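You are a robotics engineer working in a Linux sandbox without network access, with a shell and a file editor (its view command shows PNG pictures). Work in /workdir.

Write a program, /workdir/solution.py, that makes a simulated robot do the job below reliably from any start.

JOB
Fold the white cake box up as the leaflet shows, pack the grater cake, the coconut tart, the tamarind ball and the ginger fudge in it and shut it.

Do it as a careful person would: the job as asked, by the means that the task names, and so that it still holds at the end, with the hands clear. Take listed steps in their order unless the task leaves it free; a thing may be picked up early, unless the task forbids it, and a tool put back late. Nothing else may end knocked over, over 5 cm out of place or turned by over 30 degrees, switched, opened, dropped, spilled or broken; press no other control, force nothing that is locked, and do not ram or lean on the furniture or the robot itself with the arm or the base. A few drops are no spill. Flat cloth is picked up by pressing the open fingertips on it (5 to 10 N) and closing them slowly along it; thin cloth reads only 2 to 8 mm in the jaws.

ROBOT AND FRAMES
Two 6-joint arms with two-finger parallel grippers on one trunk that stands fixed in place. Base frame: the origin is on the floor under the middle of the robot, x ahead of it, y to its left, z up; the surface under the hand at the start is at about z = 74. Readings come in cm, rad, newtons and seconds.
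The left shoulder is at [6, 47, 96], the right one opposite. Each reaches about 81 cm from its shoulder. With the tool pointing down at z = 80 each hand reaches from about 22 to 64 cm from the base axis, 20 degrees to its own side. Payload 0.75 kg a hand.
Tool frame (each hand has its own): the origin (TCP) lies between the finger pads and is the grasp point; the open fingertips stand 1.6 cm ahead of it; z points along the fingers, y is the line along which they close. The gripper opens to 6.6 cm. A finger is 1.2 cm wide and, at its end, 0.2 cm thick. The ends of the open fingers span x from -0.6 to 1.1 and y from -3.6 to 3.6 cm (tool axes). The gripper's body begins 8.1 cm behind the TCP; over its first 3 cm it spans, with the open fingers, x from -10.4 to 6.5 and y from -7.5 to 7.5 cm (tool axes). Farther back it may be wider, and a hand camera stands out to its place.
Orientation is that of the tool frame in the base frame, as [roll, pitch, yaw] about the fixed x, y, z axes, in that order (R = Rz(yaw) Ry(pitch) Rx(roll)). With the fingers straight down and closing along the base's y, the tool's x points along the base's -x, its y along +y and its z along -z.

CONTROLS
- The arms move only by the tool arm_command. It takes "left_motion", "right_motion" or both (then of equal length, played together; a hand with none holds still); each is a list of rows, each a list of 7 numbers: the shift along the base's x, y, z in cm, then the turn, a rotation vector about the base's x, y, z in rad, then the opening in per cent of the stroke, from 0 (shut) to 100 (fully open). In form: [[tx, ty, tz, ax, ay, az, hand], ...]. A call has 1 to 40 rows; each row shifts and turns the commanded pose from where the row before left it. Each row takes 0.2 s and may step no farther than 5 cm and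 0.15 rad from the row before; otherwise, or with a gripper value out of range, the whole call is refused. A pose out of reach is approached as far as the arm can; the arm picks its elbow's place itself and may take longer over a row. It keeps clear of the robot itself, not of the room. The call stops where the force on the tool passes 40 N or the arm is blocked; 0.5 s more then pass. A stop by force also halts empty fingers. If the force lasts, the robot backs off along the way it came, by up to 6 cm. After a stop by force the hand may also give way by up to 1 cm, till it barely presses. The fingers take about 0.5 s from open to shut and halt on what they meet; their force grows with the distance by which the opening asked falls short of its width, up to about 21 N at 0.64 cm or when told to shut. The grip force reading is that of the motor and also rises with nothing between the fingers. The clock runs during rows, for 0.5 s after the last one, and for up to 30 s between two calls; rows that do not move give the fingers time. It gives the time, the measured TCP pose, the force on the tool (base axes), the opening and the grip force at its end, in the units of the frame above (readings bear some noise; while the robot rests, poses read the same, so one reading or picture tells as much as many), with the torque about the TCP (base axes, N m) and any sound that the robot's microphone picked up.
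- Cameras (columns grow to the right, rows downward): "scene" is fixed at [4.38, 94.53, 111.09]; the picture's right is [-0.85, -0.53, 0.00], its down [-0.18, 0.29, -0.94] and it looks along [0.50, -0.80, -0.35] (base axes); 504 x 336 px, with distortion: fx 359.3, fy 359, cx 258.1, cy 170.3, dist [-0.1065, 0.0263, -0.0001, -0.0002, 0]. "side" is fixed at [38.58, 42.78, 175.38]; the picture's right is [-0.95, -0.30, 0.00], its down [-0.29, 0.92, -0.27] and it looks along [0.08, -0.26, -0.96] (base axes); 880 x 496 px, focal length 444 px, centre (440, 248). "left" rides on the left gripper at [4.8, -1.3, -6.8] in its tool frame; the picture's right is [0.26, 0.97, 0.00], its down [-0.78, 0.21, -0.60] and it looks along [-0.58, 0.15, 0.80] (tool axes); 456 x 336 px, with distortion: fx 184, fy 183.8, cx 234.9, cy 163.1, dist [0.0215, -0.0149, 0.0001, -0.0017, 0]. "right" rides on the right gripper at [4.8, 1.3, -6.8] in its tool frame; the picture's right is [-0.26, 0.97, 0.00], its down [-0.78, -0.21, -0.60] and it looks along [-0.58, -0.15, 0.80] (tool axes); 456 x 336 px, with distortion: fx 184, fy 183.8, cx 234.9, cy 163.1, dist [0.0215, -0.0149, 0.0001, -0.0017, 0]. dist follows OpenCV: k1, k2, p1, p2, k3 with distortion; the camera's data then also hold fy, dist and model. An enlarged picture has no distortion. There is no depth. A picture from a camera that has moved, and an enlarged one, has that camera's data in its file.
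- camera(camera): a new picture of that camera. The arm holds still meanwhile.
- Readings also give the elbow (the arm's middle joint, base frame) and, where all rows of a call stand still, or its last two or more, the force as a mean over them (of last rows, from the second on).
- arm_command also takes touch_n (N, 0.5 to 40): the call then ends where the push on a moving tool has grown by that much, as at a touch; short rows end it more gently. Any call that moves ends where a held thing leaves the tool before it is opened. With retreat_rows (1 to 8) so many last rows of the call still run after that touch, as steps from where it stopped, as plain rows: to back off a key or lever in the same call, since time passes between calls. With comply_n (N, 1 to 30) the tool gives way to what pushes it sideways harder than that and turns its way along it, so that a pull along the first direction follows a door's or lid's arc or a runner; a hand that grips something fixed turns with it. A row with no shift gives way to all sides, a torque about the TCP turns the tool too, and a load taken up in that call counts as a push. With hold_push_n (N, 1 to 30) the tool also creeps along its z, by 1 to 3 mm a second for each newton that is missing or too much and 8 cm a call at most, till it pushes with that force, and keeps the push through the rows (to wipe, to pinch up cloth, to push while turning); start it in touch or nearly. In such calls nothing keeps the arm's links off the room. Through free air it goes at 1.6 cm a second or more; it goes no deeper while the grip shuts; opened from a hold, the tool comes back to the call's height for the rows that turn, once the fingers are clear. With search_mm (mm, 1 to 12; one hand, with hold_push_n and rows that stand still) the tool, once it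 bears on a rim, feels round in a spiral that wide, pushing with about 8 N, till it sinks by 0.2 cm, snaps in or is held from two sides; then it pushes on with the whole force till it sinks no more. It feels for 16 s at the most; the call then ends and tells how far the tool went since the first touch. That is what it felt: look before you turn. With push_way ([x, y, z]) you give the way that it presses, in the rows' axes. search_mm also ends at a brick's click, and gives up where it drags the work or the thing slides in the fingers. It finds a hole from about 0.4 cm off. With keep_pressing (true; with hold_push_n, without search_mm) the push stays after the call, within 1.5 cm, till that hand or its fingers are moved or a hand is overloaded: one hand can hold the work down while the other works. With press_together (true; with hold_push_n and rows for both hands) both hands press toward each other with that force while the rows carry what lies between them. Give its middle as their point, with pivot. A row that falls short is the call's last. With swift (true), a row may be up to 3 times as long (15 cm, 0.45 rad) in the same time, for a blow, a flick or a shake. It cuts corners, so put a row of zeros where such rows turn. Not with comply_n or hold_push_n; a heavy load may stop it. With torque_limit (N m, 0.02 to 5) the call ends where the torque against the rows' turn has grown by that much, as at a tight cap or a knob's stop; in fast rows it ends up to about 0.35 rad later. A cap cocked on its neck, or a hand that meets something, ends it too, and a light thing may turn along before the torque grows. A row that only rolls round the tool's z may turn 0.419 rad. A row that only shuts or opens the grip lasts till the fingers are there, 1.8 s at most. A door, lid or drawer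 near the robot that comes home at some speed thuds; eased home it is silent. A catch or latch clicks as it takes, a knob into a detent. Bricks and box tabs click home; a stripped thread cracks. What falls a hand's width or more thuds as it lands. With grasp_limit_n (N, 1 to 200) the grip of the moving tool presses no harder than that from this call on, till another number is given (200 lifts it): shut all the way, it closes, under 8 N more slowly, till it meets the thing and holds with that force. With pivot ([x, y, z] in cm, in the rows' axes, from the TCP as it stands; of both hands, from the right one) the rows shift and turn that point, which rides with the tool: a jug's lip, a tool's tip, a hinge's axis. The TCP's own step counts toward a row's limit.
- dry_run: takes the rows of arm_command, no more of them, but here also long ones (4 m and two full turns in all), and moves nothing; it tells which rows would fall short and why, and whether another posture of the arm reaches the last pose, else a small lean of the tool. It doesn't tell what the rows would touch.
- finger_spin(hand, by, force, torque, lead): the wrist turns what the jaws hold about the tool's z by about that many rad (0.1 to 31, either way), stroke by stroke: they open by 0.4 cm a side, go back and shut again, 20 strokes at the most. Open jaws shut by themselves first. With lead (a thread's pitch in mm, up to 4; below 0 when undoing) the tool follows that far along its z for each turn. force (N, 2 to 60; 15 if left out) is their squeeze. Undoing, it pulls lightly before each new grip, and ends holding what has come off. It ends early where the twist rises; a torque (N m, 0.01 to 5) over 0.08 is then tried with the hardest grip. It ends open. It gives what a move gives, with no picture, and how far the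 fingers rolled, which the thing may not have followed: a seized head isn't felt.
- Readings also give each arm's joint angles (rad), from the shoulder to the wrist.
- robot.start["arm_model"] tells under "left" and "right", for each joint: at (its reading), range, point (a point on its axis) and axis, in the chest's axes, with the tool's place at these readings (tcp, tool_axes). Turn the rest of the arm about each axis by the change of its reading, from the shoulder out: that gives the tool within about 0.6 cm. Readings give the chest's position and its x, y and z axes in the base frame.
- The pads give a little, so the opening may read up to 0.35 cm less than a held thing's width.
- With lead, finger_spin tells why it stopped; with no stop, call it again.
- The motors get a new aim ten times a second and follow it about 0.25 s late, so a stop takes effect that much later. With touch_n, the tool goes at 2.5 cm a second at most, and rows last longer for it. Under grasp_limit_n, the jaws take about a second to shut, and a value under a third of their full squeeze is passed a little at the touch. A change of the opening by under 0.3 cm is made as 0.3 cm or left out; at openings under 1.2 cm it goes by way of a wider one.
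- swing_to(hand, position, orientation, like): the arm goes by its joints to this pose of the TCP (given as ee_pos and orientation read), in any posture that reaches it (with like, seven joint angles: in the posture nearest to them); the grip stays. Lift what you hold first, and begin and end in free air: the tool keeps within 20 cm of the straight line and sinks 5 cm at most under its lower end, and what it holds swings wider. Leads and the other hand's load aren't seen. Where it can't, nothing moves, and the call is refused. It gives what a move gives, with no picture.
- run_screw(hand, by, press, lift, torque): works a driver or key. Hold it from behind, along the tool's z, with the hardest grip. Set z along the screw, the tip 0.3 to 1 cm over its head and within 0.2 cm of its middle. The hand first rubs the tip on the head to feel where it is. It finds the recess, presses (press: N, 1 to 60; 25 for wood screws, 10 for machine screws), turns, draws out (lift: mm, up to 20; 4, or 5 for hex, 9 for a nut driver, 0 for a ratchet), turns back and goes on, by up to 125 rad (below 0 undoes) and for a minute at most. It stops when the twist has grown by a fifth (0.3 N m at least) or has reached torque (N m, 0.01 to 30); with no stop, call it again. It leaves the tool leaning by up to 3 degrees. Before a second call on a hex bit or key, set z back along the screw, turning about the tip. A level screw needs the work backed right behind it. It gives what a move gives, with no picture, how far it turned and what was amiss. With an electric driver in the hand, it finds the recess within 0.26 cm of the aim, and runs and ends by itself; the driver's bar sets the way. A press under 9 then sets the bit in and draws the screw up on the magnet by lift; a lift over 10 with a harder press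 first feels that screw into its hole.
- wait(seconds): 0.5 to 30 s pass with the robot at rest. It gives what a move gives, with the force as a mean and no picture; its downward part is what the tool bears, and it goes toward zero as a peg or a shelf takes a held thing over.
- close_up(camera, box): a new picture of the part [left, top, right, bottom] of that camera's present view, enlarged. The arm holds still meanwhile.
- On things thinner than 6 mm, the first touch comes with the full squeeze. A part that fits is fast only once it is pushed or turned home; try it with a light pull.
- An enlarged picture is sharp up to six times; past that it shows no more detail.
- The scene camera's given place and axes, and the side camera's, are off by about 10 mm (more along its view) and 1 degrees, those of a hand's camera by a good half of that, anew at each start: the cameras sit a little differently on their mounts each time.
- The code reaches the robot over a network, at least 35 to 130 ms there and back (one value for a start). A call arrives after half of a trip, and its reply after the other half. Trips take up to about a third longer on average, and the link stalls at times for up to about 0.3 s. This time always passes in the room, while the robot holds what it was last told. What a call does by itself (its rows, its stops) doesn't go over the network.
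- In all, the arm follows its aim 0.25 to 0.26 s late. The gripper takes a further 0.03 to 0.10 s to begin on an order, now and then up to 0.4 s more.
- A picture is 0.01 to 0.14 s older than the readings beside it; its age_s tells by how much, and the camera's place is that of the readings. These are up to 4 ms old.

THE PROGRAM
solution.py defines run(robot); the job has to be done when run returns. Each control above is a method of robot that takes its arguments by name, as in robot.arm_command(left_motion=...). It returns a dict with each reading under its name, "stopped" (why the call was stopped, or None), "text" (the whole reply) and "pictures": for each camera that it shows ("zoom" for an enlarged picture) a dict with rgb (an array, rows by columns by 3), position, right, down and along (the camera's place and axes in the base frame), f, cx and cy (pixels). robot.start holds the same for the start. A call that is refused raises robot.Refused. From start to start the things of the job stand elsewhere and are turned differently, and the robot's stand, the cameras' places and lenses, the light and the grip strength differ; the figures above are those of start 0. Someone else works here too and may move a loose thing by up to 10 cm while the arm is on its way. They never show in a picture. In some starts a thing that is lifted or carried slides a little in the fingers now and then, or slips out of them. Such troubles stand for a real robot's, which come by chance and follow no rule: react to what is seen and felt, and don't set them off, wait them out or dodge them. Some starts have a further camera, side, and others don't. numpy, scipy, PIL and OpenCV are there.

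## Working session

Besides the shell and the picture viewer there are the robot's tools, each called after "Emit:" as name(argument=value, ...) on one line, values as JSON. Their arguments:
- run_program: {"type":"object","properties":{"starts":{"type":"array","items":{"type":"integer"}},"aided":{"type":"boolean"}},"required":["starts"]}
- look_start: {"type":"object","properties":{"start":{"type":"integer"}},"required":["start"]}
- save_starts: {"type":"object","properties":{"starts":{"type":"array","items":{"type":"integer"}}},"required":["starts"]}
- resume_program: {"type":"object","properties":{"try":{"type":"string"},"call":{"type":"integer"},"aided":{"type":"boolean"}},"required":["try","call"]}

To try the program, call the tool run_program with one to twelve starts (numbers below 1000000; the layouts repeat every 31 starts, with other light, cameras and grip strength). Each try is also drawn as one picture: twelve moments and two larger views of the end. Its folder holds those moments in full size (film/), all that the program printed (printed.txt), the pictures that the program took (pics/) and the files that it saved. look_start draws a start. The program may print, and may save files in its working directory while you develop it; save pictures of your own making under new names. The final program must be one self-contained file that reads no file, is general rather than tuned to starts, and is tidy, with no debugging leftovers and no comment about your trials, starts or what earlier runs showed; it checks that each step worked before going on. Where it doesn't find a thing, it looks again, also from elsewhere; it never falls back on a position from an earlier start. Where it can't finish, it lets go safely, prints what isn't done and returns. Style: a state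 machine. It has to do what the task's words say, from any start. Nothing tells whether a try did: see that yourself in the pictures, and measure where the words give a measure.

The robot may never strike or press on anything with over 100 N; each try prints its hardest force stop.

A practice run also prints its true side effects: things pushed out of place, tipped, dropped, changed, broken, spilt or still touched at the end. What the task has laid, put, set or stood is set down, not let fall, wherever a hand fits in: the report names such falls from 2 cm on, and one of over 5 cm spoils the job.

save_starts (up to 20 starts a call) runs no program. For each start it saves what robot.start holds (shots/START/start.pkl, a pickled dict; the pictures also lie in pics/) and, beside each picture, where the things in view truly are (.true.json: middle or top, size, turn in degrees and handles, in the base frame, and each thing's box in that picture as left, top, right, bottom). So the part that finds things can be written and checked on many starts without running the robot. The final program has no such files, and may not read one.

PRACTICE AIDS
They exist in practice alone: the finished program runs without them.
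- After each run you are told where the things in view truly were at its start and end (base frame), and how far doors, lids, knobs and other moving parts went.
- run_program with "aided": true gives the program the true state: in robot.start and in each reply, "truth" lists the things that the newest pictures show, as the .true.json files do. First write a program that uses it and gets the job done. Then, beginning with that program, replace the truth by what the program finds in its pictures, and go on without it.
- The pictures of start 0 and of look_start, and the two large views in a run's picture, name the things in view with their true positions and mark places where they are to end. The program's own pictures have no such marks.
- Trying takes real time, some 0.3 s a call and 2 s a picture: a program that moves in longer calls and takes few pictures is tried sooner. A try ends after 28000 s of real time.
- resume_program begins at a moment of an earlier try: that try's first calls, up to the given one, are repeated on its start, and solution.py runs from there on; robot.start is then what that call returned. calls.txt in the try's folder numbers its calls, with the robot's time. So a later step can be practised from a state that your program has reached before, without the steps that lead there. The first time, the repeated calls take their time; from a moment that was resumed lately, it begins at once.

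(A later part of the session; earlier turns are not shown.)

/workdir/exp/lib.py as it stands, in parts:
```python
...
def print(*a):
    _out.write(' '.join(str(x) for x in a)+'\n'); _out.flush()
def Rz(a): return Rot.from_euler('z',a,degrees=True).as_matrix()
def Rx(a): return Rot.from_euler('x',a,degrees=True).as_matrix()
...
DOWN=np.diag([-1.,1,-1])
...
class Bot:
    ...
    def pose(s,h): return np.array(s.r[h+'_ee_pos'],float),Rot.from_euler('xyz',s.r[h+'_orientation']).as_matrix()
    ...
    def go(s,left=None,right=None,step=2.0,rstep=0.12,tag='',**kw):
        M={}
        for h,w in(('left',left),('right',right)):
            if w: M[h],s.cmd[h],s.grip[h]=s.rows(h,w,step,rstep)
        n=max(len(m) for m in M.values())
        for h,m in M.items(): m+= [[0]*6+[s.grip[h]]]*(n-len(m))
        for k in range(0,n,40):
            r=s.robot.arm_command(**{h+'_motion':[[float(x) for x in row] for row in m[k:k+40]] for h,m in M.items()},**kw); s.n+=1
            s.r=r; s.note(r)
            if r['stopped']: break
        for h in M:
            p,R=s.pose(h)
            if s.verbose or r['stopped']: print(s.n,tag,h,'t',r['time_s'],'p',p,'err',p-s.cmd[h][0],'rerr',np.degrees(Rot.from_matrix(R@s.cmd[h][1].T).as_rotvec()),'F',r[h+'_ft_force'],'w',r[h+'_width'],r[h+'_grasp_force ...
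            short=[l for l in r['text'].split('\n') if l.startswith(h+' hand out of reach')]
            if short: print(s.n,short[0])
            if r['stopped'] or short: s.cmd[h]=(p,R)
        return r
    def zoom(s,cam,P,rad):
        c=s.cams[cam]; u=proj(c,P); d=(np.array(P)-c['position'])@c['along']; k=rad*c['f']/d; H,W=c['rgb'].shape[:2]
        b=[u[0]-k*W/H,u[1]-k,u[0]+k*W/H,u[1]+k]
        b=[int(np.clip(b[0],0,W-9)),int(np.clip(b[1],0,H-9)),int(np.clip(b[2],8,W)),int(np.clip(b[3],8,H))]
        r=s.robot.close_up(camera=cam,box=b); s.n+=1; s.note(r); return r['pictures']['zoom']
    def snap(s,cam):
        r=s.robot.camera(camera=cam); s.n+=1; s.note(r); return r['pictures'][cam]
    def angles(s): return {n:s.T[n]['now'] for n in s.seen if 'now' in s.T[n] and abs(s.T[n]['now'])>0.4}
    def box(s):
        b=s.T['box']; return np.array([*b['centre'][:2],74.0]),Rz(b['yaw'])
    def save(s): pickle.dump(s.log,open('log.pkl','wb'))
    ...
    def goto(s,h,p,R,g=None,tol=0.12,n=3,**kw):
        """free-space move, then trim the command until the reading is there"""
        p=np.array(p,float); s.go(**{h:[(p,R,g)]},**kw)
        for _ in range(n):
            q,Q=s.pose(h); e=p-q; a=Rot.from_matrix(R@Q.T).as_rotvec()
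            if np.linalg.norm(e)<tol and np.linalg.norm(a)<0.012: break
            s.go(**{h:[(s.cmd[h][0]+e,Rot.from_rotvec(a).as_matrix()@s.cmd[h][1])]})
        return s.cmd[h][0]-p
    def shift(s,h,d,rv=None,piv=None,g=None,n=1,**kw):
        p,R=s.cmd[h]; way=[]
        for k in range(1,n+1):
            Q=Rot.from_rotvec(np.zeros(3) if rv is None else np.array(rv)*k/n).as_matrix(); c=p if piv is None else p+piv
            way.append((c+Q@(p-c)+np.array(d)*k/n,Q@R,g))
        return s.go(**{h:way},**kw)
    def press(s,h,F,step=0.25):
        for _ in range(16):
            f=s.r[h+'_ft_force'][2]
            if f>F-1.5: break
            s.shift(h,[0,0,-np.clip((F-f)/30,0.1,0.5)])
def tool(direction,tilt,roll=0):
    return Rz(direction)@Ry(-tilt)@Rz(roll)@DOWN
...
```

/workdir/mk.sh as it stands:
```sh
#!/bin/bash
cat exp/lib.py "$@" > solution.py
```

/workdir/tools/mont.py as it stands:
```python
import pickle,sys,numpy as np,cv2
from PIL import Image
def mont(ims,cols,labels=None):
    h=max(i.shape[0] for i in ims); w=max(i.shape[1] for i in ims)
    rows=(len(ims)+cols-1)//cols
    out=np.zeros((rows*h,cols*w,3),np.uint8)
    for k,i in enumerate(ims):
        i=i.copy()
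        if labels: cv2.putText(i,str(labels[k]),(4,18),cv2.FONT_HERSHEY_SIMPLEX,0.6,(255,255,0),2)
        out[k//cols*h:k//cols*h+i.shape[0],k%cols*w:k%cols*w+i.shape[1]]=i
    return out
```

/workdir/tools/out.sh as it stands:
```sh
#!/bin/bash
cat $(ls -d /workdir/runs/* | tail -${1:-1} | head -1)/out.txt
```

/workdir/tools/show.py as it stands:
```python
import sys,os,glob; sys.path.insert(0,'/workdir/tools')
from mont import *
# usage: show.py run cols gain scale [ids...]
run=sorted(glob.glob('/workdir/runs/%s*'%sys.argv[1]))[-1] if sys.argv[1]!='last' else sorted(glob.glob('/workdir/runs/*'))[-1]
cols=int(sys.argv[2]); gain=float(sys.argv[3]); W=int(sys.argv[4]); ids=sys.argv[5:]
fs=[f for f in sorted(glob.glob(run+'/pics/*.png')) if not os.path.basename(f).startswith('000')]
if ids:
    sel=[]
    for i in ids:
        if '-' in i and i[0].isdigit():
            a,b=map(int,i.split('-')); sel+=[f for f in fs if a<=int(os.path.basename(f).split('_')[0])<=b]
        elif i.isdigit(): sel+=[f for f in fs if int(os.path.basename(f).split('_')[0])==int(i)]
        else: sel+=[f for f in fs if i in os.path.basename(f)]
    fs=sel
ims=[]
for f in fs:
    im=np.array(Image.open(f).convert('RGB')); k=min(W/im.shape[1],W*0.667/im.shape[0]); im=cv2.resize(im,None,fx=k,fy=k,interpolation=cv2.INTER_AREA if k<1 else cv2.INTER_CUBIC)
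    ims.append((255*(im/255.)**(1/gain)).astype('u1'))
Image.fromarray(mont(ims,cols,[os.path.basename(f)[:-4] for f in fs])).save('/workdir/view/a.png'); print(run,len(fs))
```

Emit:
run_program(starts=[0], aided=true)

```text
start 0: the program ran to its end; ended at 22 s after 33 calls; force stops 0; side effects: none; picture: runs/017_start0/film.png
truly, at the start (base frame, cm): white cake box middle [41.0, 19.8, 74.1], turned 17.0 degrees; grater cake middle [45.0, -8.2, 75.5], turned -69.0 degrees; white cake box inside top [41.0, 19.9, 74.3], turned 17.0 degrees; coconut tart middle [47.3, -15.9, 75.4], turned -73.0 degrees; tamarind ball middle [53.0, -5.7, 75.7], turned -73.0 degrees; ginger fudge middle [55.4, -13.4, 75.4], turned 7.0 degrees; white cake box left side middle [30.9, 16.7, 74.1], turned to 0.0 degrees (shut 90.0, open 0.0); white cake box left front ear middle [34.1, 5.9, 74.1], turned to -0.0 degrees (shut 90.0, open 0.0); white cake box front wall middle [44.2, 9.1, 74.1], turned to -0.0 degrees (shut 90.0, open 0.0); white cake box wall top middle [45.0, 6.4, 74.1], turned to -0.0 degrees (shut 90.0, open 0.0); white cake box left back ear middle [27.7, 27.3, 74.1], turned to 0.0 degrees (shut 90.0, open 0.0); cooling tray middle [50.2, -10.8, 74.6], turned -73.0 degrees; white cake box inner wall middle [45.8, 3.8, 74.1], turned to 0.0 degrees (shut 90.0, open 0.0); white cake box back wall middle [37.9, 30.4, 74.1], turned to -0.0 degrees (shut 90.0, open 0.0); white cake box right side middle [51.2, 22.8, 74.1], turned to 0.0 degrees (shut 90.0, open 0.0); white cake box right front ear middle [54.4, 12.0, 74.1], turned to -0.0 degrees (shut 90.0, open 0.0)
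truly, at the end (base frame, cm): white cake box middle [34.5, 25.4, 74.2], turned -2.0 degrees; grater cake middle [45.0, -8.2, 75.5], turned -69.0 degrees; white cake box inside top [34.5, 25.6, 74.3], turned -2.0 degrees; coconut tart middle [47.3, -15.9, 75.4], turned -73.0 degrees; tamarind ball middle [53.0, -5.7, 75.7], turned -73.0 degrees; ginger fudge middle [55.4, -13.4, 75.4], turned 7.0 degrees; white cake box left front ear middle [23.4, 14.6, 74.2], turned to 0.0 degrees (shut 90.0, open 0.0); white cake box wall top middle [33.9, 11.5, 74.2], turned to -0.1 degrees (shut 90.0, open 0.0); white cake box inner wall middle [33.8, 8.8, 74.2], turned to 0.1 degrees (shut 90.0, open 0.0); white cake box front wall middle [34.0, 14.3, 74.2], turned to -0.0 degrees (shut 90.0, open 0.0); white cake box left side middle [23.9, 25.9, 74.2], turned to 0.0 degrees (shut 90.0, open 0.0); white cake box right front ear middle [44.6, 13.7, 74.2], turned to 0.1 degrees (shut 90.0, open 0.0); white cake box right side middle [45.1, 25.0, 74.2], turned to 0.0 degrees (shut 90.0, open 0.0); white cake box left back ear middle [24.3, 36.9, 74.2], turned to 0.0 degrees (shut 90.0, open 0.0); white cake box back wall middle [34.9, 36.5, 74.2], turned to -0.0 degrees (shut 90.0, open 0.0); cooling tray middle [50.2, -10.8, 74.6], turned -73.0 degrees
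truly, parts that move: white cake box left side turns from 90 (shut) to 0 (open) degrees: 0 at the start, 0 to 0 on the way, 0 at the end; white cake box left front ear turns from 90 (shut) to 0 (open) degrees: -0 at the start, -0 to -0 on the way, 0 at the end; white cake box front wall turns from 90 (shut) to 0 (open) degrees: -0 at the start, -0 to 0.1 on the way, -0 at the end; white cake box wall top turns from 90 (shut) to 0 (open) degrees: -0 at the start, -0.2 to -0 on the way, -0.1 at the end; white cake box left back ear turns from 90 (shut) to 0 (open) degrees: 0 at the start, 0 to 0 on the way, 0 at the end; white cake box inner wall turns from 90 (shut) to 0 (open) degrees: 0 at the start, 0 to 0.3 on the way, 0.1 at the end; white cake box back wall turns from 90 (shut) to 0 (open) degrees: -0 at the start, -0 to -0 on the way, -0 at the end; white cake box right side turns from 90 (shut) to 0 (open) degrees: 0 at the start, 0 to 0 on the way, 0 at the end
```

```bash
cd /workdir; tools/out.sh; python3 tools/show.py last 2 1.3 800
```

```text
[9.1, -10.5, 8.0] [26.   10.3  75.87]
11 drag w 0.0 16.3 p [24.91 11.45 79.91] F [-1.2, 2.0, -6.8] [35.9, 22.1, 74.2] 1.0 0 {}
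[8.8, -12.6, 6.8] [27.64  9.02 75.88]
21 drag w 0.0 16.4 p [26.82 10.32 79.87] F [-0.7, 2.7, -6.2] [34.5, 25.4, 74.2] -2.0 0 {}
15 90 90 left hand would fall short: row 1, 2, 3, 4, 5, 6, 7, 8, 9, 10, 11, 12, 13, 14, 15, 16, 17 (row 1: joint 6 at its end (1 is at the shoulder); short by 5.8 cm and
15 90 -90 left hand would fall short: row 11, 12, 13, 14, 15, 16, 17 (row 11: the arm would meet the robot's body; short by 0.4 cm and 0.0 rad; no clear posture reaches t
15 105 90 left hand would fall short: row 1, 2, 9, 10, 11, 12, 13, 14, 15, 16, 17 (row 1: joint 5 at its end (1 is at the shoulder); short by 3.8 cm and 0.838 rad; no cle
15 105 -90 left hand would fall short: row 1, 2, 14, 15, 16, 17 (row 1: joint 5 at its end (1 is at the shoulder); short by 0.9 cm and 0.07 rad; no clear posture reaches t
15 120 90 left hand would fall short: row 1, 2, 3, 4, 13, 14, 15, 16, 17 (row 1: joint 5 at its end (1 is at the shoulder); short by 3.2 cm and 0.646 rad; no clear postur
15 120 -90 left hand would fall short: row 1, 2, 3, 16, 17 (row 1: joint 5 at its end (1 is at the shoulder); short by 1.7 cm and 0.14 rad; no clear posture reaches the la
30 90 90 left hand would fall short: row 1, 2, 3, 4, 5, 6, 7, 8, 9, 10, 11, 12, 13, 14, 15, 16, 17 (row 1: joint 6 at its end (1 is at the shoulder); short by 11.2 cm an
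30 90 -90 left hand would fall short: row 11, 12, 13, 14, 15, 16, 17 (row 11: the arm would meet the robot's body; short by 0.4 cm and 0.0 rad; no clear posture reaches t
30 105 90 left hand would fall short: row 9, 10, 11, 12, 13, 14, 15, 16, 17 (row 9: the arm would meet the robot's body; short by 0.4 cm and 0.0 rad; no clear posture rea
30 105 -90 left hand would fall short: row 14, 15, 16, 17 (row 14: the arm would meet the robot's body; short by 1.3 cm and 0.0 rad; no clear posture reaches the last pose
30 120 90 left hand would fall short: row 13, 14, 15, 16, 17 (row 13: the arm would meet the robot's body; short by 1.2 cm and 0.0 rad; no clear posture reaches the last 
30 120 -90 left hand would fall short: row 16, 17 (row 16: the arm would meet the robot's body; short by 0.9 cm and 0.0 rad; no clear posture reaches the last pose from he
/workdir/runs/017_start0 2
```

View /workdir/view/a.png

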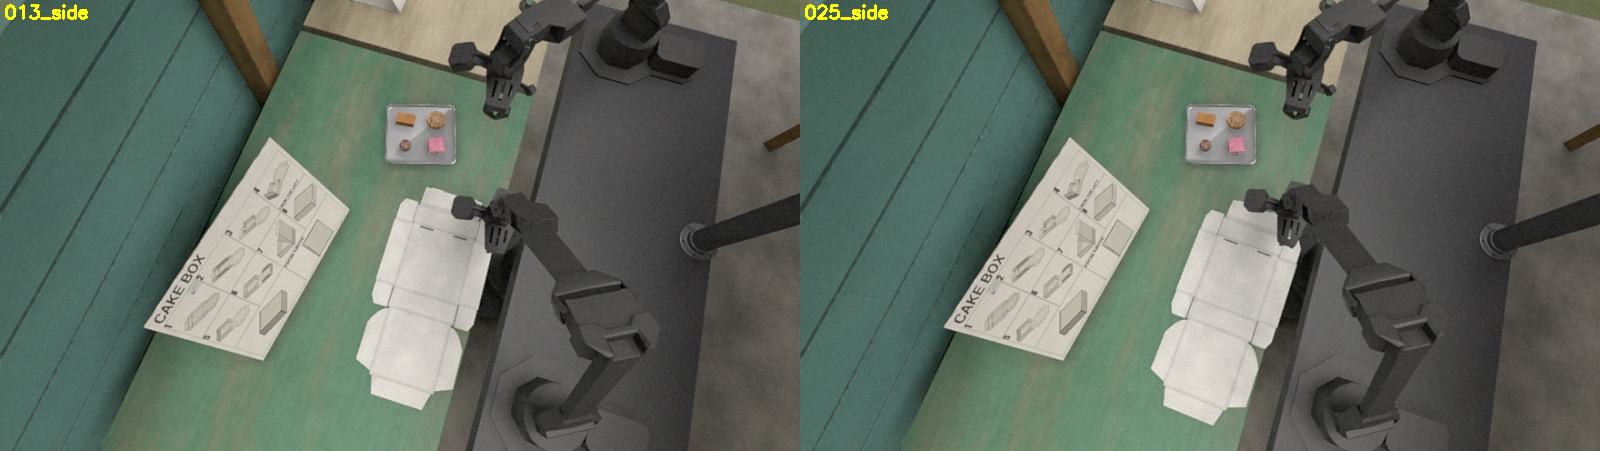

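```bash
cd /workdir; cat >> exp/lib.py <<'EOF'
def unit(v): v=np.array(v,float); return v/np.linalg.norm(v)
def frame(z,y):
    z=unit(z); y=unit(np.array(y,float)-z*(z@y)); return np.array([np.cross(y,z),y,z]).T
EOF
cat > exp/e9.py <<'EOF'
def run(robot):
    b=Bot(robot); o,B=b.box(); h='left'
    W=lambda x,y,z:o+B@[x,y,z]
    def rep(t=''):
        nonlocal o,B
        b.zoom('side',W(0,3,1),20); p,R=b.pose(h); o,B=b.box()
        print(b.n,t,'w',b.r[h+'_width'],b.r[h+'_grasp_force'],'p',B.T@(p-o),'F',b.r[h+'_ft_force'],b.T['box']['centre'],b.T['box']['yaw'],b.T['box']['tilt'],b.angles())
    def drag(X,Y,d,F=10):
        b.go(left=[(W(X,Y,7),DOWN,0)],step=3); b.go(left=[(W(X,Y,2),DOWN,0)]); b.press(h,F)
        b.shift(h,[*d,0],n=int(np.linalg.norm(d)/1)+1); b.shift(h,[0,0,6]); rep('drag')
    drag(-10.6,-11.5,[-9,5]); drag(-6,-16.5,[-3,4]); drag(0,0,[-3,3])
    z=tool(115,55)[:,2]; R=frame(z,np.cross(z,B[:,0]))
    if R[:,1]@tool(115,55,-90)[:,1]<0: R=R@np.diag([-1,-1,1.])
    lo=np.array([0,1.65,1.6])*[1,-np.sign(R[2,1]),1]
    at=lambda *x:W(*x)-R@lo
    b.go(left=[(at(-5,-14,8),R,50)]); b.goto(h,at(-10.7,-16,2),R); rep()
    b.shift(h,[0,0,-2.7],n=3); rep('down')
    b.shift(h,B@[-.3,3,0],n=4); rep('in'); b.snap('left')
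    b.shift(h,B@[.3,1.5,2],n=4); rep('up')
    b.shift(h,[0,0,0],g=0,n=2); rep('shut'); b.snap('left')
    b.shift(h,[14,0,0],n=10); rep('carried')
    def hp(th,r,g=None,dz=0):
        d=Rx(-th)@[0,-1,0]; n=Rx(-th)@[0,0,1.]
        Q=B@frame(-d,n*np.sign(R[2,1]))
        return (W(*(np.array([-10.6,-8.33,.15+dz])+r*d)),Q,g)
    th=38
    for goal in (38,60,90,110):
        b.go(left=[hp(t,4.3,dz=-.3) for t in np.linspace(th,goal,8)]); rep(goal)
        b.go(left=[hp(goal,4.3,g=100)+(3,)]); rep('open')
        b.go(left=[hp(goal,10,g=100)]); rep('away')
        robot.wait(seconds=10); rep('later')
        th=max(38,b.T['left front ear']['now'])
        b.go(left=[hp(th,9,g=100),hp(th,4.3,g=100)])
        b.go(left=[hp(th,4.3,g=0)+(3,)]); rep('pinched')
    b.save()
EOF
./mk.sh exp/e9.py
```

```text
(no output)
```

Emit:
run_program(starts=[0], aided=true)

```text
start 0: the program ran to its end; ended at 125 s after 93 calls; force stops 0; side effects: sweet box left front ear is still touched; picture: runs/018_start0/film.png
truly, at the start (base frame, cm): white cake box middle [41.0, 19.8, 74.1], turned 17.0 degrees; grater cake middle [45.0, -8.2, 75.5], turned -69.0 degrees; white cake box inside top [41.0, 19.9, 74.3], turned 17.0 degrees; coconut tart middle [47.3, -15.9, 75.4], turned -73.0 degrees; tamarind ball middle [53.0, -5.7, 75.7], turned -73.0 degrees; ginger fudge middle [55.4, -13.4, 75.4], turned 7.0 degrees; white cake box left side middle [30.9, 16.7, 74.1], turned to 0.0 degrees (shut 90.0, open 0.0); white cake box left front ear middle [34.1, 5.9, 74.1], turned to -0.0 degrees (shut 90.0, open 0.0); white cake box front wall middle [44.2, 9.1, 74.1], turned to -0.0 degrees (shut 90.0, open 0.0); white cake box wall top middle [45.0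, 6.4, 74.1], turned to -0.0 degrees (shut 90.0, open 0.0); white cake box left back ear middle [27.7, 27.3, 74.1], turned to 0.0 degrees (shut 90.0, open 0.0); cooling tray middle [50.2, -10.8, 74.6], turned -73.0 degrees; white cake box inner wall middle [45.8, 3.8, 74.1], turned to 0.0 degrees (shut 90.0, open 0.0); white cake box back wall middle [37.9, 30.4, 74.1], turned to -0.0 degrees (shut 90.0, open 0.0); white cake box right side middle [51.2, 22.8, 74.1], turned to 0.0 degrees (shut 90.0, open 0.0); white cake box right front ear middle [54.4, 12.0, 74.1], turned to -0.0 degrees (shut 90.0, open 0.0)
truly, at the end (base frame, cm): white cake box middle [45.3, 49.7, 74.2], turned 2.0 degrees; grater cake middle [45.0, -8.2, 75.5], turned -69.0 degrees; white cake box inside top [45.3, 49.9, 74.4], turned 2.0 degrees; coconut tart middle [47.3, -15.9, 75.4], turned -73.0 degrees; tamarind ball middle [53.0, -5.7, 75.7], turned -73.0 degrees; ginger fudge middle [55.4, -13.4, 75.4], turned 7.0 degrees; white cake box left front ear middle [35.0, 39.4, 76.6], turned to 55.9 degrees (shut 90.0, open 0.0); white cake box front wall middle [45.7, 38.6, 74.2], turned to 0.1 degrees (shut 90.0, open 0.0); white cake box left side middle [34.7, 49.4, 74.2], turned to -1.1 degrees (shut 90.0, open 0.0); white cake box wall top middle [45.8, 35.8, 74.2], turned to 0.1 degrees (shut 90.0, open 0.0); white cake box inner wall middle [45.9, 33.0, 74.2], turned to 0.1 degrees (shut 90.0, open 0.0); white cake box right front ear middle [56.3, 38.8, 74.2], turned to 0.1 degrees (shut 90.0, open 0.0); white cake box left back ear middle [34.4, 60.4, 74.2], turned to 0.9 degrees (shut 90.0, open 0.0); white cake box right side middle [56.0, 50.0, 74.2], turned to 0.2 degrees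 (shut 90.0, open 0.0); white cake box back wall middle [45.0, 60.8, 74.2], turned to -0.2 degrees (shut 90.0, open 0.0); cooling tray middle [50.2, -10.8, 74.6], turned -73.0 degrees
truly, parts that move: white cake box left side turns from 90 (shut) to 0 (open) degrees: 0 at the start, -1.9 to 5.1 on the way, -1.1 at the end; white cake box left front ear turns from 90 (shut) to 0 (open) degrees: -0 at the start, -0 to 111.3 on the way, 55.9 at the end; white cake box front wall turns from 90 (shut) to 0 (open) degrees: -0 at the start, -0.1 to 0.1 on the way, 0.1 at the end; white cake box wall top turns from 90 (shut) to 0 (open) degrees: -0 at the start, -0.2 to 0.1 on the way, 0.1 at the end; white cake box left back ear turns from 90 (shut) to 0 (open) degrees: 0 at the start, 0 to 1.3 on the way, 0.9 at the end; white cake box inner wall turns from 90 (shut) to 0 (open) degrees: 0 at the start, 0 to 0.2 on the way, 0.1 at the end; white cake box back wall turns from 90 (shut) to 0 (open) degrees: -0 at the start, -0.4 to 0.4 on the way, -0.2 at the end; white cake box right side turns from 90 (shut) to 0 (open) degrees: 0 at the start, 0 to 0.3 on the way, 0.2 at the end
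```

```bash
cd /workdir; tools/out.sh
```

```text
10 drag w 0.0 17.1 p [-11.44 -10.36   6.03] F [0.6, -0.6, -5.1] [36.2, 21.9, 74.2] 1.0 0 {}
20 drag w 0.0 16.9 p [ -6.69 -15.68   5.92] F [1.3, -1.7, -5.6] [34.7, 25.3, 74.2] -3.0 0 {}
31 drag w 0.0 16.7 p [-1.34  0.94  6.44] F [-2.1, 0.7, -7.3] [32.2, 27.6, 74.1] -4.0 0 {}
37  w 3.26 0.1 p [-10.08 -16.14   4.08] F [-5.9, 12.8, 2.9] [32.2, 27.6, 74.1] -4.0 0 {}
39 down w 3.26 0.2 p [-10.01 -16.09   1.96] F [-6.7, 13.5, 5.1] [32.2, 27.6, 74.1] -4.0 0 {}
41 in w 3.26 0.2 p [-10.71 -14.73   1.83] F [5.6, -17.9, 4.0] [32.6, 28.5, 74.1] -4.0 0 {}
44 up w 3.26 0.6 p [-10.36 -14.31   2.71] F [4.8, -14.5, -7.3] [33.0, 30.0, 74.3] -6.0 1 {'left front ear': 4.6}
46 shut w 0.27 21.3 p [-10.45 -14.91   2.82] F [6.1, -13.4, -0.6] [33.2, 30.6, 74.1] -6.0 0 {'left front ear': 19.3, 'left back ear': 1.3}
49 carried w 0.24 20.9 p [-10.59 -15.15   3.76] F [-14.2, 16.6, 5.4] [44.2, 32.6, 74.1] 6.0 0 {'left front ear': 24.0, 'left side': 5.1, 'left back ear': 1.1}
50  left t 46.6 p [34.55 19.54 75.83] err [-0.33 -0.3  -0.67] rerr [0.69 5.22 1.94] F [-4.5, 6.2, 2.6] w 0.0 16.2 stopped in row 3 (left hand): the held thing left the tool; the commanded pose is now the measured one
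51 38 w 0.0 16.2 p [-10.25 -15.76   1.83] F [-4.5, 6.2, 2.6] [44.8, 35.3, 74.2] 0.0 0 {'left front ear': 9.7, 'left side': 0.6, 'left back ear': 1.0}
53 open w 6.49 0.1 p [ -9.98 -15.07   3.91] F [7.6, -16.5, 5.9] [44.8, 36.8, 74.2] -2.0 0 {'left front ear': 9.9, 'left side': 0.6, 'left back ear': 1.0}
55 away w 6.56 0.1 p [-10.68 -15.78   5.63] F [-2.5, 5.5, -3.3] [44.8, 36.8, 74.2] -2.0 0 {'left front ear': 9.9, 'left side': 0.6, 'left back ear': 1.0}
56 later w 6.56 0.1 p [-10.68 -15.78   5.63] F [-2.5, 5.5, -3.3] [44.8, 36.8, 74.2] -2.0 0 {'left front ear': 9.9, 'left side': 0.6, 'left back ear': 1.0}
59 pinched w 0.41 20.8 p [-10.64 -14.21   3.41] F [4.3, -7.4, 4.1] [45.3, 38.7, 74.2] -3.0 0 {'left front ear': 27.0, 'left side': -0.8, 'left back ear': 1.2}
61 60 w 0.78 20.9 p [-10.64 -13.52   3.93] F [4.4, -9.6, 5.7] [45.2, 41.5, 74.2] -2.0 0 {'left front ear': 32.4, 'left side': -0.5, 'left back ear': 1.2}
63 open w 6.6 0.2 p [-10.69 -11.83   3.68] F [6.9, -8.2, -5.7] [45.3, 42.4, 74.2] -3.0 0 {'left front ear': 13.8, 'left back ear': 1.2}
65 away w 6.6 0.1 p [-10.42 -13.3    8.28] F [-1.4, 2.7, -6.4] [45.1, 42.5, 74.2] -4.0 0 {'left front ear': 12.1, 'left back ear': 1.2}
66 later w 6.6 0.1 p [-10.42 -13.3    8.28] F [-1.4, 2.7, -6.4] [45.1, 42.5, 74.2] -4.0 0 {'left front ear': 12.1, 'left back ear': 1.2}
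69 pinched w 0.34 21.0 p [-10.28 -13.86   3.6 ] F [0.8, -3.3, 6.5] [45.4, 44.0, 74.2] -5.0 0 {'left front ear': 31.0, 'left side': -1.5, 'left back ear': 1.0}
71 90 w 1.19 21.4 p [-10.7  -11.14   5.06] F [0.1, -4.7, 17.9] [45.0, 47.0, 74.2] -1.0 0 {'left front ear': 56.2, 'left back ear': 1.0}
73 open w 6.6 0.3 p [-10.62 -10.12   4.7 ] F [6.6, -1.9, -1.3] [45.2, 48.1, 74.2] -2.0 0 {'left front ear': 24.5, 'left back ear': 1.0}
75 away w 6.6 0.1 p [-11.02  -8.69   9.83] F [-2.0, 0.1, -6.7] [45.2, 48.1, 74.2] -2.0 0 {'left front ear': 24.5, 'left back ear': 1.0}
76 later w 6.6 0.1 p [-11.02  -8.69   9.83] F [-2.0, 0.1, -6.7] [45.2, 48.1, 74.2] -2.0 0 {'left front ear': 24.5, 'left back ear': 1.0}
79 pinched w 0.2 20.9 p [-10.27 -12.69   3.6 ] F [2.5, -2.9, 4.0] [45.2, 48.5, 74.3] -2.0 0 {'left front ear': 39.3, 'left side': -1.9, 'left back ear': 0.9}
81 110 w 0.2 21.0 p [-11.35  -6.68   4.7 ] F [-0.1, -0.7, 2.4] [45.8, 48.6, 74.3] 2.0 0 {'left front ear': 111.3, 'left side': -1.2, 'left back ear': 0.9, 'right back ear': 0.9}
83 open w 6.6 0.1 p [-10.76  -8.04   4.83] F [-7.9, -0.5, 4.1] [45.7, 49.2, 74.2] 1.0 0 {'left front ear': 60.8, 'left back ear': 0.9, 'right back ear': 0.9}
85 away w 6.6 0.1 p [-10.93  -5.98   9.34] F [-2.1, -1.8, -8.4] [45.6, 49.4, 74.2] 0.0 0 {'left front ear': 53.9, 'left back ear': 0.9, 'right back ear': 0.9}
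86 later w 6.6 0.1 p [-10.93  -5.98   9.34] F [-2.1, -1.8, -8.4] [45.6, 49.4, 74.2] 0.0 0 {'left front ear': 53.9, 'left back ear': 0.9, 'right back ear': 0.9}
89 pinched w 0.2 21.0 p [-10.39 -11.39   4.36] F [2.7, -3.0, 3.9] [45.3, 49.7, 74.2] 2.0 0 {'left front ear': 55.9, 'left side': -1.1, 'left back ear': 0.9}
```

```bash
cd /workdir; tail -3 runs/018_start0/calls.txt; cat > exp/e10.py <<'EOF'
def run(robot):
    b=Bot(robot); h='left'; b.snap('side'); o,B=b.box(); part='left front ear'
    W=lambda x,y,z:o+B@[x,y,z]
    def rep(t=''):
        nonlocal o,B
        b.zoom('side',W(0,-6,1),14); p,R=b.pose(h); o,B=b.box()
        print(b.n,t,'t',b.r['time_s'],'w',b.r[h+'_width'],'p',B.T@(p-o),'F',b.r[h+'_ft_force'],b.T['box']['centre'],b.T['box']['yaw'],b.T['box']['tilt'],b.T[part]['now'])
    sg=np.sign(b.pose(h)[1][2,1])
    def hp(th,r,g=None,dz=0):
        d=Rx(-th)@[0,-1,0]; n=Rx(-th)@[0,0,1.]
        return (W(*(np.array([-10.6,-8.33,.15+dz])+r*d)),B@frame(-d,n*sg),g)
    th=56
    for goal,hold in ((110,0),(110,30),(125,0),(140,0),(140,30)):
        b.go(left=[hp(t,4.3,dz=-.5,g=0) for t in np.linspace(th,goal,8)]); rep(goal)
        if hold: robot.wait(seconds=hold); rep('held')
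        b.go(left=[hp(t,4.3,dz=-.5) for t in np.linspace(goal,85,4)])
        b.go(left=[hp(80,4.3,g=100)+(3,)]); rep('open')
        th=b.T[part]['now']
        b.go(left=[hp(th,4.3,g=100,dz=-.5)]); rep('free')
        b.go(left=[hp(th,4.3,g=0,dz=-.5)+(3,)])
    b.save()
EOF
./mk.sh exp/e10.py
```

```text
91 122.9 s arm_command
92 124.6 s arm_command
93 124.7 s close_up
```

Emit:
resume_program(try="018_start0", call=93, aided=true)

```text
start 0: the program ran to its end; ended at 235 s after 45 calls; force stops 0; side effects: sweet box left front ear is still touched; picture: runs/019_start0/film.png
truly, at the start (base frame, cm): white cake box middle [41.0, 19.8, 74.1], turned 17.0 degrees; grater cake middle [45.0, -8.2, 75.5], turned -69.0 degrees; white cake box inside top [41.0, 19.9, 74.3], turned 17.0 degrees; coconut tart middle [47.3, -15.9, 75.4], turned -73.0 degrees; tamarind ball middle [53.0, -5.7, 75.7], turned -73.0 degrees; ginger fudge middle [55.4, -13.4, 75.4], turned 7.0 degrees; white cake box left side middle [30.9, 16.7, 74.1], turned to 0.0 degrees (shut 90.0, open 0.0); white cake box left front ear middle [34.1, 5.9, 74.1], turned to -0.0 degrees (shut 90.0, open 0.0); white cake box front wall middle [44.2, 9.1, 74.1], turned to -0.0 degrees (shut 90.0, open 0.0); white cake box wall top middle [45.0, 6.4, 74.1], turned to -0.0 degrees (shut 90.0, open 0.0); white cake box left back ear middle [27.7, 27.3, 74.1], turned to 0.0 degrees (shut 90.0, open 0.0); cooling tray middle [50.2, -10.8, 74.6], turned -73.0 degrees; white cake box inner wall middle [45.8, 3.8, 74.1], turned to 0.0 degrees (shut 90.0, open 0.0); white cake box back wall middle [37.9, 30.4, 74.1], turned to -0.0 degrees (shut 90.0, open 0.0); white cake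 box right side middle [51.2, 22.8, 74.1], turned to 0.0 degrees (shut 90.0, open 0.0); white cake box right front ear middle [54.4, 12.0, 74.1], turned to -0.0 degrees (shut 90.0, open 0.0)
truly, at the end (base frame, cm): white cake box middle [39.4, 62.2, 74.2], turned 49.0 degrees; grater cake middle [45.0, -8.2, 75.5], turned -69.0 degrees; white cake box inside top [39.3, 62.4, 74.3], turned 49.0 degrees; coconut tart middle [47.3, -15.9, 75.4], turned -73.0 degrees; tamarind ball middle [53.0, -5.7, 75.7], turned -73.0 degrees; ginger fudge middle [55.4, -13.4, 75.4], turned 7.0 degrees; white cake box left front ear middle [38.9, 48.5, 77.1], turned to 83.5 degrees (shut 90.0, open 0.0); white cake box left side middle [32.4, 54.3, 74.2], turned to -0.8 degrees (shut 90.0, open 0.0); white cake box front wall middle [47.8, 54.9, 74.2], turned to 0.1 degrees (shut 90.0, open 0.0); white cake box wall top middle [49.9, 53.1, 74.2], turned to 0.1 degrees (shut 90.0, open 0.0); white cake box inner wall middle [51.9, 51.3, 74.2], turned to 0.1 degrees (shut 90.0, open 0.0); white cake box left back ear middle [24.1, 61.6, 74.2], turned to 1.2 degrees (shut 90.0, open 0.0); white cake box right front ear middle [54.8, 62.8, 74.2], turned to 0.1 degrees (shut 90.0, open 0.0); white cake box back wall middle [31.0, 69.6, 74.2], turned to -0.1 degrees (shut 90.0, open 0.0); white cake box right side middle [46.4, 70.2, 74.2], turned to 0.2 degrees (shut 90.0, open 0.0); white cake box right back ear middle [38.1, 77.5, 74.2], turned to 1.0 degrees (shut 90.0, open 0.0)
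truly, parts that move: white cake box left side turns from 90 (shut) to 0 (open) degrees: 0 at the start, -1.9 to 5.1 on the way, -0.8 at the end; white cake box left front ear turns from 90 (shut) to 0 (open) degrees: -0 at the start, -0 to 139.8 on the way, 83.5 at the end; white cake box front wall turns from 90 (shut) to 0 (open) degrees: -0 at the start, -0.1 to 0.1 on the way, 0.1 at the end; white cake box wall top turns from 90 (shut) to 0 (open) degrees: -0 at the start, -0.2 to 0.1 on the way, 0.1 at the end; white cake box left back ear turns from 90 (shut) to 0 (open) degrees: 0 at the start, 0 to 2.1 on the way, 1.2 at the end; white cake box inner wall turns from 90 (shut) to 0 (open) degrees: 0 at the start, 0 to 0.2 on the way, 0.1 at the end; white cake box back wall turns from 90 (shut) to 0 (open) degrees: -0 at the start, -0.4 to 1 on the way, -0.1 at the end; white cake box right side turns from 90 (shut) to 0 (open) degrees: 0 at the start, 0 to 0.3 on the way, 0.2 at the end
```

```bash
cd /workdir; tools/out.sh
```

```text
3 110 t 128.3 w 0.2 p [-11.17  -6.84   3.81] F [-0.9, -2.3, 4.4] [45.4, 50.5, 74.2] 6.0 0 111.4
6 open t 131.6 w 6.56 p [-11.19  -8.83   4.27] F [-7.7, 2.7, 3.0] [44.8, 51.3, 74.2] 10.0 0 58.2
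8 free t 133.0 w 6.49 p [-10.97 -10.24   3.29] F [-9.1, 4.9, 6.2] [44.8, 51.3, 74.2] 10.0 0 58.2
11 110 t 138.1 w 0.2 p [-11.92  -7.15   3.79] F [2.0, -1.1, 2.6] [45.3, 52.8, 74.6] 15.0 2 108.8
12 held t 138.1 w 0.2 p [-11.38  -7.36   3.79] F [2.0, -1.1, 2.6] [44.9, 52.7, 74.4] 14.0 1 109.4
15 open t 171.9 w 6.56 p [-11.12  -9.13   4.24] F [-8.6, 3.1, 1.6] [44.1, 53.7, 74.2] 18.0 0 63.2
17 free t 173.1 w 6.56 p [-10.96  -9.85   3.36] F [-7.7, 4.4, 3.3] [44.1, 53.7, 74.2] 18.0 0 63.2
20 125 t 178.1 w 0.2 p [-12.27  -6.56   3.3 ] F [4.1, 0.1, 2.6] [44.7, 55.8, 74.6] 23.0 2 123.1
23 open t 181.3 w 6.6 p [-11.33  -8.97   4.31] F [-8.6, 2.8, 1.6] [44.0, 56.7, 74.2] 27.0 0 67.1
25 free t 182.5 w 6.6 p [-10.91  -9.55   3.51] F [-9.5, 3.1, 2.9] [44.0, 56.7, 74.2] 27.0 0 67.1
28 140 t 187.9 w 0.2 p [-12.11  -5.97   2.37] F [-4.8, -3.7, 4.6] [43.5, 58.8, 74.3] 32.0 1 139.1
31 open t 191.7 w 6.6 p [-11.03  -9.03   4.21] F [-9.3, 1.7, 2.0] [42.3, 59.5, 74.2] 36.0 0 73.9
33 free t 192.7 w 6.6 p [-10.93  -9.04   3.7 ] F [-9.7, 1.9, 1.9] [42.3, 59.5, 74.2] 36.0 0 73.9
36 140 t 198.1 w 0.2 p [-12.14  -5.71   2.4 ] F [-4.3, -3.5, 4.9] [41.4, 61.5, 74.2] 42.0 0 139.4
37 held t 198.1 w 0.2 p [-12.36  -5.65   2.4 ] F [-4.3, -3.5, 4.9] [41.6, 61.6, 74.2] 42.0 0 139.8
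40 open t 232.6 w 6.6 p [-10.88  -8.95   4.22] F [-9.7, 1.5, 2.0] [40.3, 62.0, 74.2] 46.0 0 83.4
42 free t 233.4 w 6.6 p [-10.86  -8.53   3.47] F [7.1, -0.5, -1.3] [40.3, 62.0, 74.2] 46.0 0 83.4
```

```bash
cd /workdir; cat >> exp/lib.py <<'EOF'
class Ex:
    def __init__(s,robot,h='left'):
        s.b=Bot(robot); s.h=h; s.b.snap('side'); s.o,s.B=s.b.box(); s.robot=robot
    def W(s,*x): return s.o+s.B@np.array(x,float)
    def rep(s,t='',pic=None):
        b=s.b; h=s.h; b.zoom('side',s.W(0,5,2),24); A=b.angles(); p,R=b.pose(h); s.o,s.B=b.box(); T=b.T['box']
        print(b.n,t,'t',b.r['time_s'],'w',b.r[h+'_width'],'p',(s.B.T@(p-s.o)).round(1),'F',b.r[h+'_ft_force'],T['centre'],T['yaw'],T['tilt'],{k.replace('left ','L').replace('right ','R'):round(v) for k,v in A.items() if abs(v)>2.5})
        if pic: b.zoom('scene',s.W(0,0,4),pic)
    def turn(s,P,a,deg,d=(0,0,0),g=None,**kw):
        """turn the hand about the line through P along a (world), with a further shift d"""
        b=s.b; return b.shift(s.h,d,np.array(a)*np.radians(deg),np.array(P)-b.pose(s.h)[0],g=g,n=int(abs(deg)/5)+1,**kw)
    def grip(s,g,n=2): s.b.shift(s.h,[0,0,0],g=g,n=n)
    def back(s,d): s.b.shift(s.h,-d*s.b.cmd[s.h][1][:,2],n=int(abs(d)/2)+1)
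EOF
cat > exp/e11.py <<'EOF'
def run(robot):
    e=Ex(robot); b=e.b; h='left'; W=e.W
    e.turn(W(0,-8.33,.15),-e.B[:,0],34); e.rep('ear')
    b.shift(h,[-3,-17,0.3],n=10); e.rep('carried')
    H=W(-8.15,0,.15); a=e.B[:,1]
    for k in range(5):
        e.turn(H,a,10,d=e.B@[.3,0,-.5] if k==0 else (0,0,0)); e.rep(k,12 if k==4 else None)
    e.turn(H,a,-25); e.grip(100); e.rep('open'); e.back(6); e.rep('away',12)
    b.save()
EOF
./mk.sh exp/e11.py
```

```text
(no output)
```

Emit:
resume_program(try="018_start0", call=93, aided=true)

```text
start 0: the program crashed; ended at 136 s after 15 calls; force stops 0; side effects: sweet box left front ear is still touched; picture: runs/020_start0/film.png
truly, at the start (base frame, cm): white cake box middle [41.0, 19.8, 74.1], turned 17.0 degrees; grater cake middle [45.0, -8.2, 75.5], turned -69.0 degrees; white cake box inside top [41.0, 19.9, 74.3], turned 17.0 degrees; coconut tart middle [47.3, -15.9, 75.4], turned -73.0 degrees; tamarind ball middle [53.0, -5.7, 75.7], turned -73.0 degrees; ginger fudge middle [55.4, -13.4, 75.4], turned 7.0 degrees; white cake box left side middle [30.9, 16.7, 74.1], turned to 0.0 degrees (shut 90.0, open 0.0); white cake box left front ear middle [34.1, 5.9, 74.1], turned to -0.0 degrees (shut 90.0, open 0.0); white cake box front wall middle [44.2, 9.1, 74.1], turned to -0.0 degrees (shut 90.0, open 0.0); white cake box wall top middle [45.0, 6.4, 74.1], turned to -0.0 degrees (shut 90.0, open 0.0); white cake box left back ear middle [27.7, 27.3, 74.1], turned to 0.0 degrees (shut 90.0, open 0.0); cooling tray middle [50.2, -10.8, 74.6], turned -73.0 degrees; white cake box inner wall middle [45.8, 3.8, 74.1], turned to 0.0 degrees (shut 90.0, open 0.0); white cake box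 back wall middle [37.9, 30.4, 74.1], turned to -0.0 degrees (shut 90.0, open 0.0); white cake box right side middle [51.2, 22.8, 74.1], turned to 0.0 degrees (shut 90.0, open 0.0); white cake box right front ear middle [54.4, 12.0, 74.1], turned to -0.0 degrees (shut 90.0, open 0.0)
truly, at the end (base frame, cm): white cake box middle [45.6, 32.9, 74.5], turned 4.0 degrees; grater cake middle [45.0, -8.2, 75.5], turned -69.0 degrees; white cake box inside top [45.6, 33.1, 74.6], turned 4.0 degrees; coconut tart middle [47.3, -15.9, 75.4], turned -73.0 degrees; tamarind ball middle [53.0, -5.7, 75.7], turned -73.0 degrees; ginger fudge middle [55.4, -13.4, 75.4], turned 7.0 degrees; white cake box left front ear middle [36.4, 24.1, 78.2], turned to 92.4 degrees (shut 90.0, open 0.0); white cake box left side middle [35.1, 32.2, 75.4], turned to 11.9 degrees (shut 90.0, open 0.0); white cake box front wall middle [46.3, 21.8, 74.5], turned to 0.1 degrees (shut 90.0, open 0.0); white cake box wall top middle [46.5, 19.0, 74.5], turned to 0.1 degrees (shut 90.0, open 0.0); white cake box inner wall middle [46.7, 16.3, 74.5], turned to 0.1 degrees (shut 90.0, open 0.0); white cake box left back ear middle [34.4, 43.3, 75.4], turned to 0.9 degrees (shut 90.0, open 0.0); white cake box right front ear middle [56.9, 22.4, 74.2], turned to 0.1 degrees (shut 90.0, open 0.0); white cake box back wall middle [44.9, 44.0, 74.5], turned to 0.2 degrees (shut 90.0, open 0.0); white cake box right side middle [56.2, 33.6, 74.2], turned to 1.9 degrees (shut 90.0, open 0.0); white cake box right back ear middle [55.5, 44.6, 74.2], turned to 1.1 degrees (shut 90.0, open 0.0)
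truly, parts that move: white cake box left side turns from 90 (shut) to 0 (open) degrees: 0 at the start, -1.1 to 11.9 on the way, 11.9 at the end; white cake box left front ear turns from 90 (shut) to 0 (open) degrees: -0 at the start, -0 to 92.4 on the way, 92.4 at the end; white cake box front wall turns from 90 (shut) to 0 (open) degrees: -0 at the start, -0 to 0.1 on the way, 0.1 at the end; white cake box wall top turns from 90 (shut) to 0 (open) degrees: -0 at the start, -0 to 0.1 on the way, 0.1 at the end; white cake box left back ear turns from 90 (shut) to 0 (open) degrees: 0 at the start, 0 to 0.9 on the way, 0.9 at the end; white cake box inner wall turns from 90 (shut) to 0 (open) degrees: 0 at the start, 0 to 0.1 on the way, 0.1 at the end; white cake box back wall turns from 90 (shut) to 0 (open) degrees: -0 at the start, -0.2 to 0.9 on the way, 0.2 at the end; white cake box right side turns from 90 (shut) to 0 (open) degrees: 0 at the start, 0 to 1.9 on the way, 1.9 at the end
Traceback (most recent call last):
  File "solution.py", line 112, in run
    e.turn(H,a,10,d=e.B@[.3,0,-.5] if k==0 else (0,0,0)); e.rep(k,12 if k==4 else None)
                                                          ~~~~~^^^^^^^^^^^^^^^^^^^^^^^^
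  File "solution.py", line 100, in rep
    if pic: b.zoom('scene',s.W(0,0,4),pic)
            ~~~~~~^^^^^^^^^^^^^^^^^^^^^^^^
  File "solution.py", line 55, in zoom
    c=s.cams[cam]; u=proj(c,P); d=(np.array(P)-c['position'])@c['along']; k=rad*c['f']/d; H,W=c['rgb'].shape[:2]
      ~~~~~~^^^^^
KeyError: 'scene'
```

```bash
cd /workdir; tools/out.sh; python3 tools/show.py last 4 1.2 400
```

```text
3 ear t 126.8 w 0.2 p [-10.9  -8.7   4.8] F [7.4, -2.6, -1.1] [45.3, 50.2, 74.2] 3.0 0 {'Lfront ear': 89}
5 carried t 129.4 w 0.2 p [-10.9  -8.6   5.4] F [-5.7, 7.2, 2.9] [42.2, 33.8, 74.5] 4.0 2 {'Lfront ear': 88}
7 0 t 130.7 w 0.2 p [-10.1  -8.5   5.3] F [-7.8, 4.5, 2.8] [42.5, 33.4, 74.3] 4.0 1 {'Lfront ear': 90, 'Lside': 9}
9 1 t 131.9 w 0.2 p [-9.7 -8.3  5.5] F [-10.6, 5.3, 1.8] [43.0, 33.2, 74.4] 4.0 2 {'Lfront ear': 91, 'Lside': 12}
11 2 t 133.2 w 0.2 p [-9.5 -8.1  5.5] F [-10.1, 5.1, 1.9] [43.8, 33.1, 74.5] 4.0 2 {'Lfront ear': 91, 'Lside': 12}
13 3 t 134.4 w 0.2 p [-9.5 -8.   5.5] F [-12.0, 5.7, 2.2] [44.8, 33.0, 74.6] 4.0 3 {'Lfront ear': 92, 'Lside': 12}
15 4 t 135.6 w 0.2 p [-9.5 -7.9  5.1] F [-13.8, 6.4, 4.7] [45.6, 32.9, 74.5] 4.0 2 {'Lfront ear': 92, 'Lside': 12}
/workdir/runs/020_start0 9
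```

View /workdir/view/a.png

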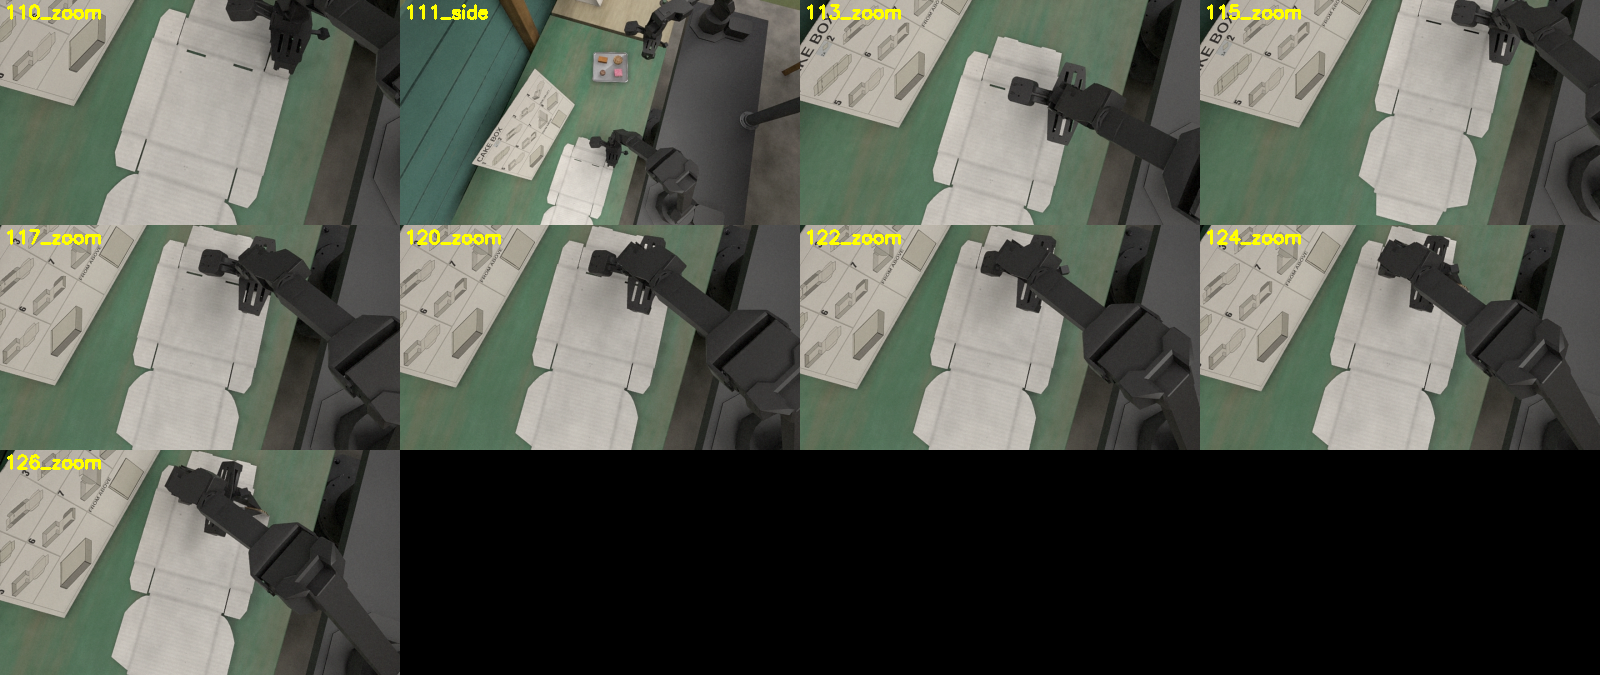

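```bash
cd /workdir; python3 - <<'EOF'
s=open('exp/lib.py').read()
s=s.replace("        c=s.cams[cam]; u=proj","        if cam not in s.cams: s.snap(cam)\n        c=s.cams[cam]; u=proj")
s=s.replace("    def rep(s,t='',pic=None):\n        b=s.b; h=s.h;","    def rep(s,t='',pic=None,h=None):\n        b=s.b; h=h or s.h;")
s+='''    def drag(s,X,Y,d,F=10):
        b=s.b; W=s.W
        b.go(left=[(W(X,Y,7),DOWN,0)],step=3); b.go(left=[(W(X,Y,2),DOWN,0)]); b.press('left',F)
        b.shift('left',[*d,0],n=int(np.linalg.norm(d)/1)+1); b.shift('left',[0,0,6]); s.rep('drag',h='left')
'''
open('exp/lib.py','w').write(s)
EOF
cat > exp/e12.py <<'EOF'
def run(robot):
    e=Ex(robot,'right'); b=e.b; h='right'; W=e.W
    e.drag(0,-16,[-9,9]); yaw=b.T['box']['yaw']
    b.go(left=[(W(0,-1,8),e.B@Rz(-90)@DOWN,100)]); b.go(left=[(W(0,-1,2),None)])
    r=b.go(left=[(None,None,None,5)],hold_push_n=20,keep_pressing=True); print(r['text'][-500:]); e.rep('hold',h='left')
    R=tool(yaw+90,30,90); lo=np.array([0,1.65,1.6])*[1,-np.sign(R[2,1]),1]
    b.go(right=[(W(0,-21,10)-R@lo,R,50)],step=3); b.goto(h,W(0,-20.5,1)-R@lo,R); b.press(h,9); e.rep('down')
    tip=lambda:e.B.T@(b.pose(h)[0]+b.pose(h)[1]@lo-e.o)
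    for k in range(6):
        b.shift(h,e.B@[0,.5,0]); print(tip(),e.B.T@b.r['right_ft_force'])
        if (e.B.T@b.r['right_ft_force'])[1]<-22: break
    e.rep('edge',12)
    for k in range(14):
        t=tip(); u=unit(np.array([0,-8.65,.15])-t*[0,1,1]); n=np.array([0,-u[2],u[1]])
        r=b.shift(h,e.B@n*1.0,n=4,hold_push_n=10,push_way=[float(x) for x in e.B@u]); e.rep(tip(),12 if k%3==2 else None)
        if k==0: print(r['text'][-500:])
        if k>2 and b.T['front wall']['now']<3: break
    b.shift(h,e.B@[0,-5,2],n=5); e.rep('off',12)
    b.save()
EOF
./mk.sh exp/e12.py
```

```text
(no output)
```

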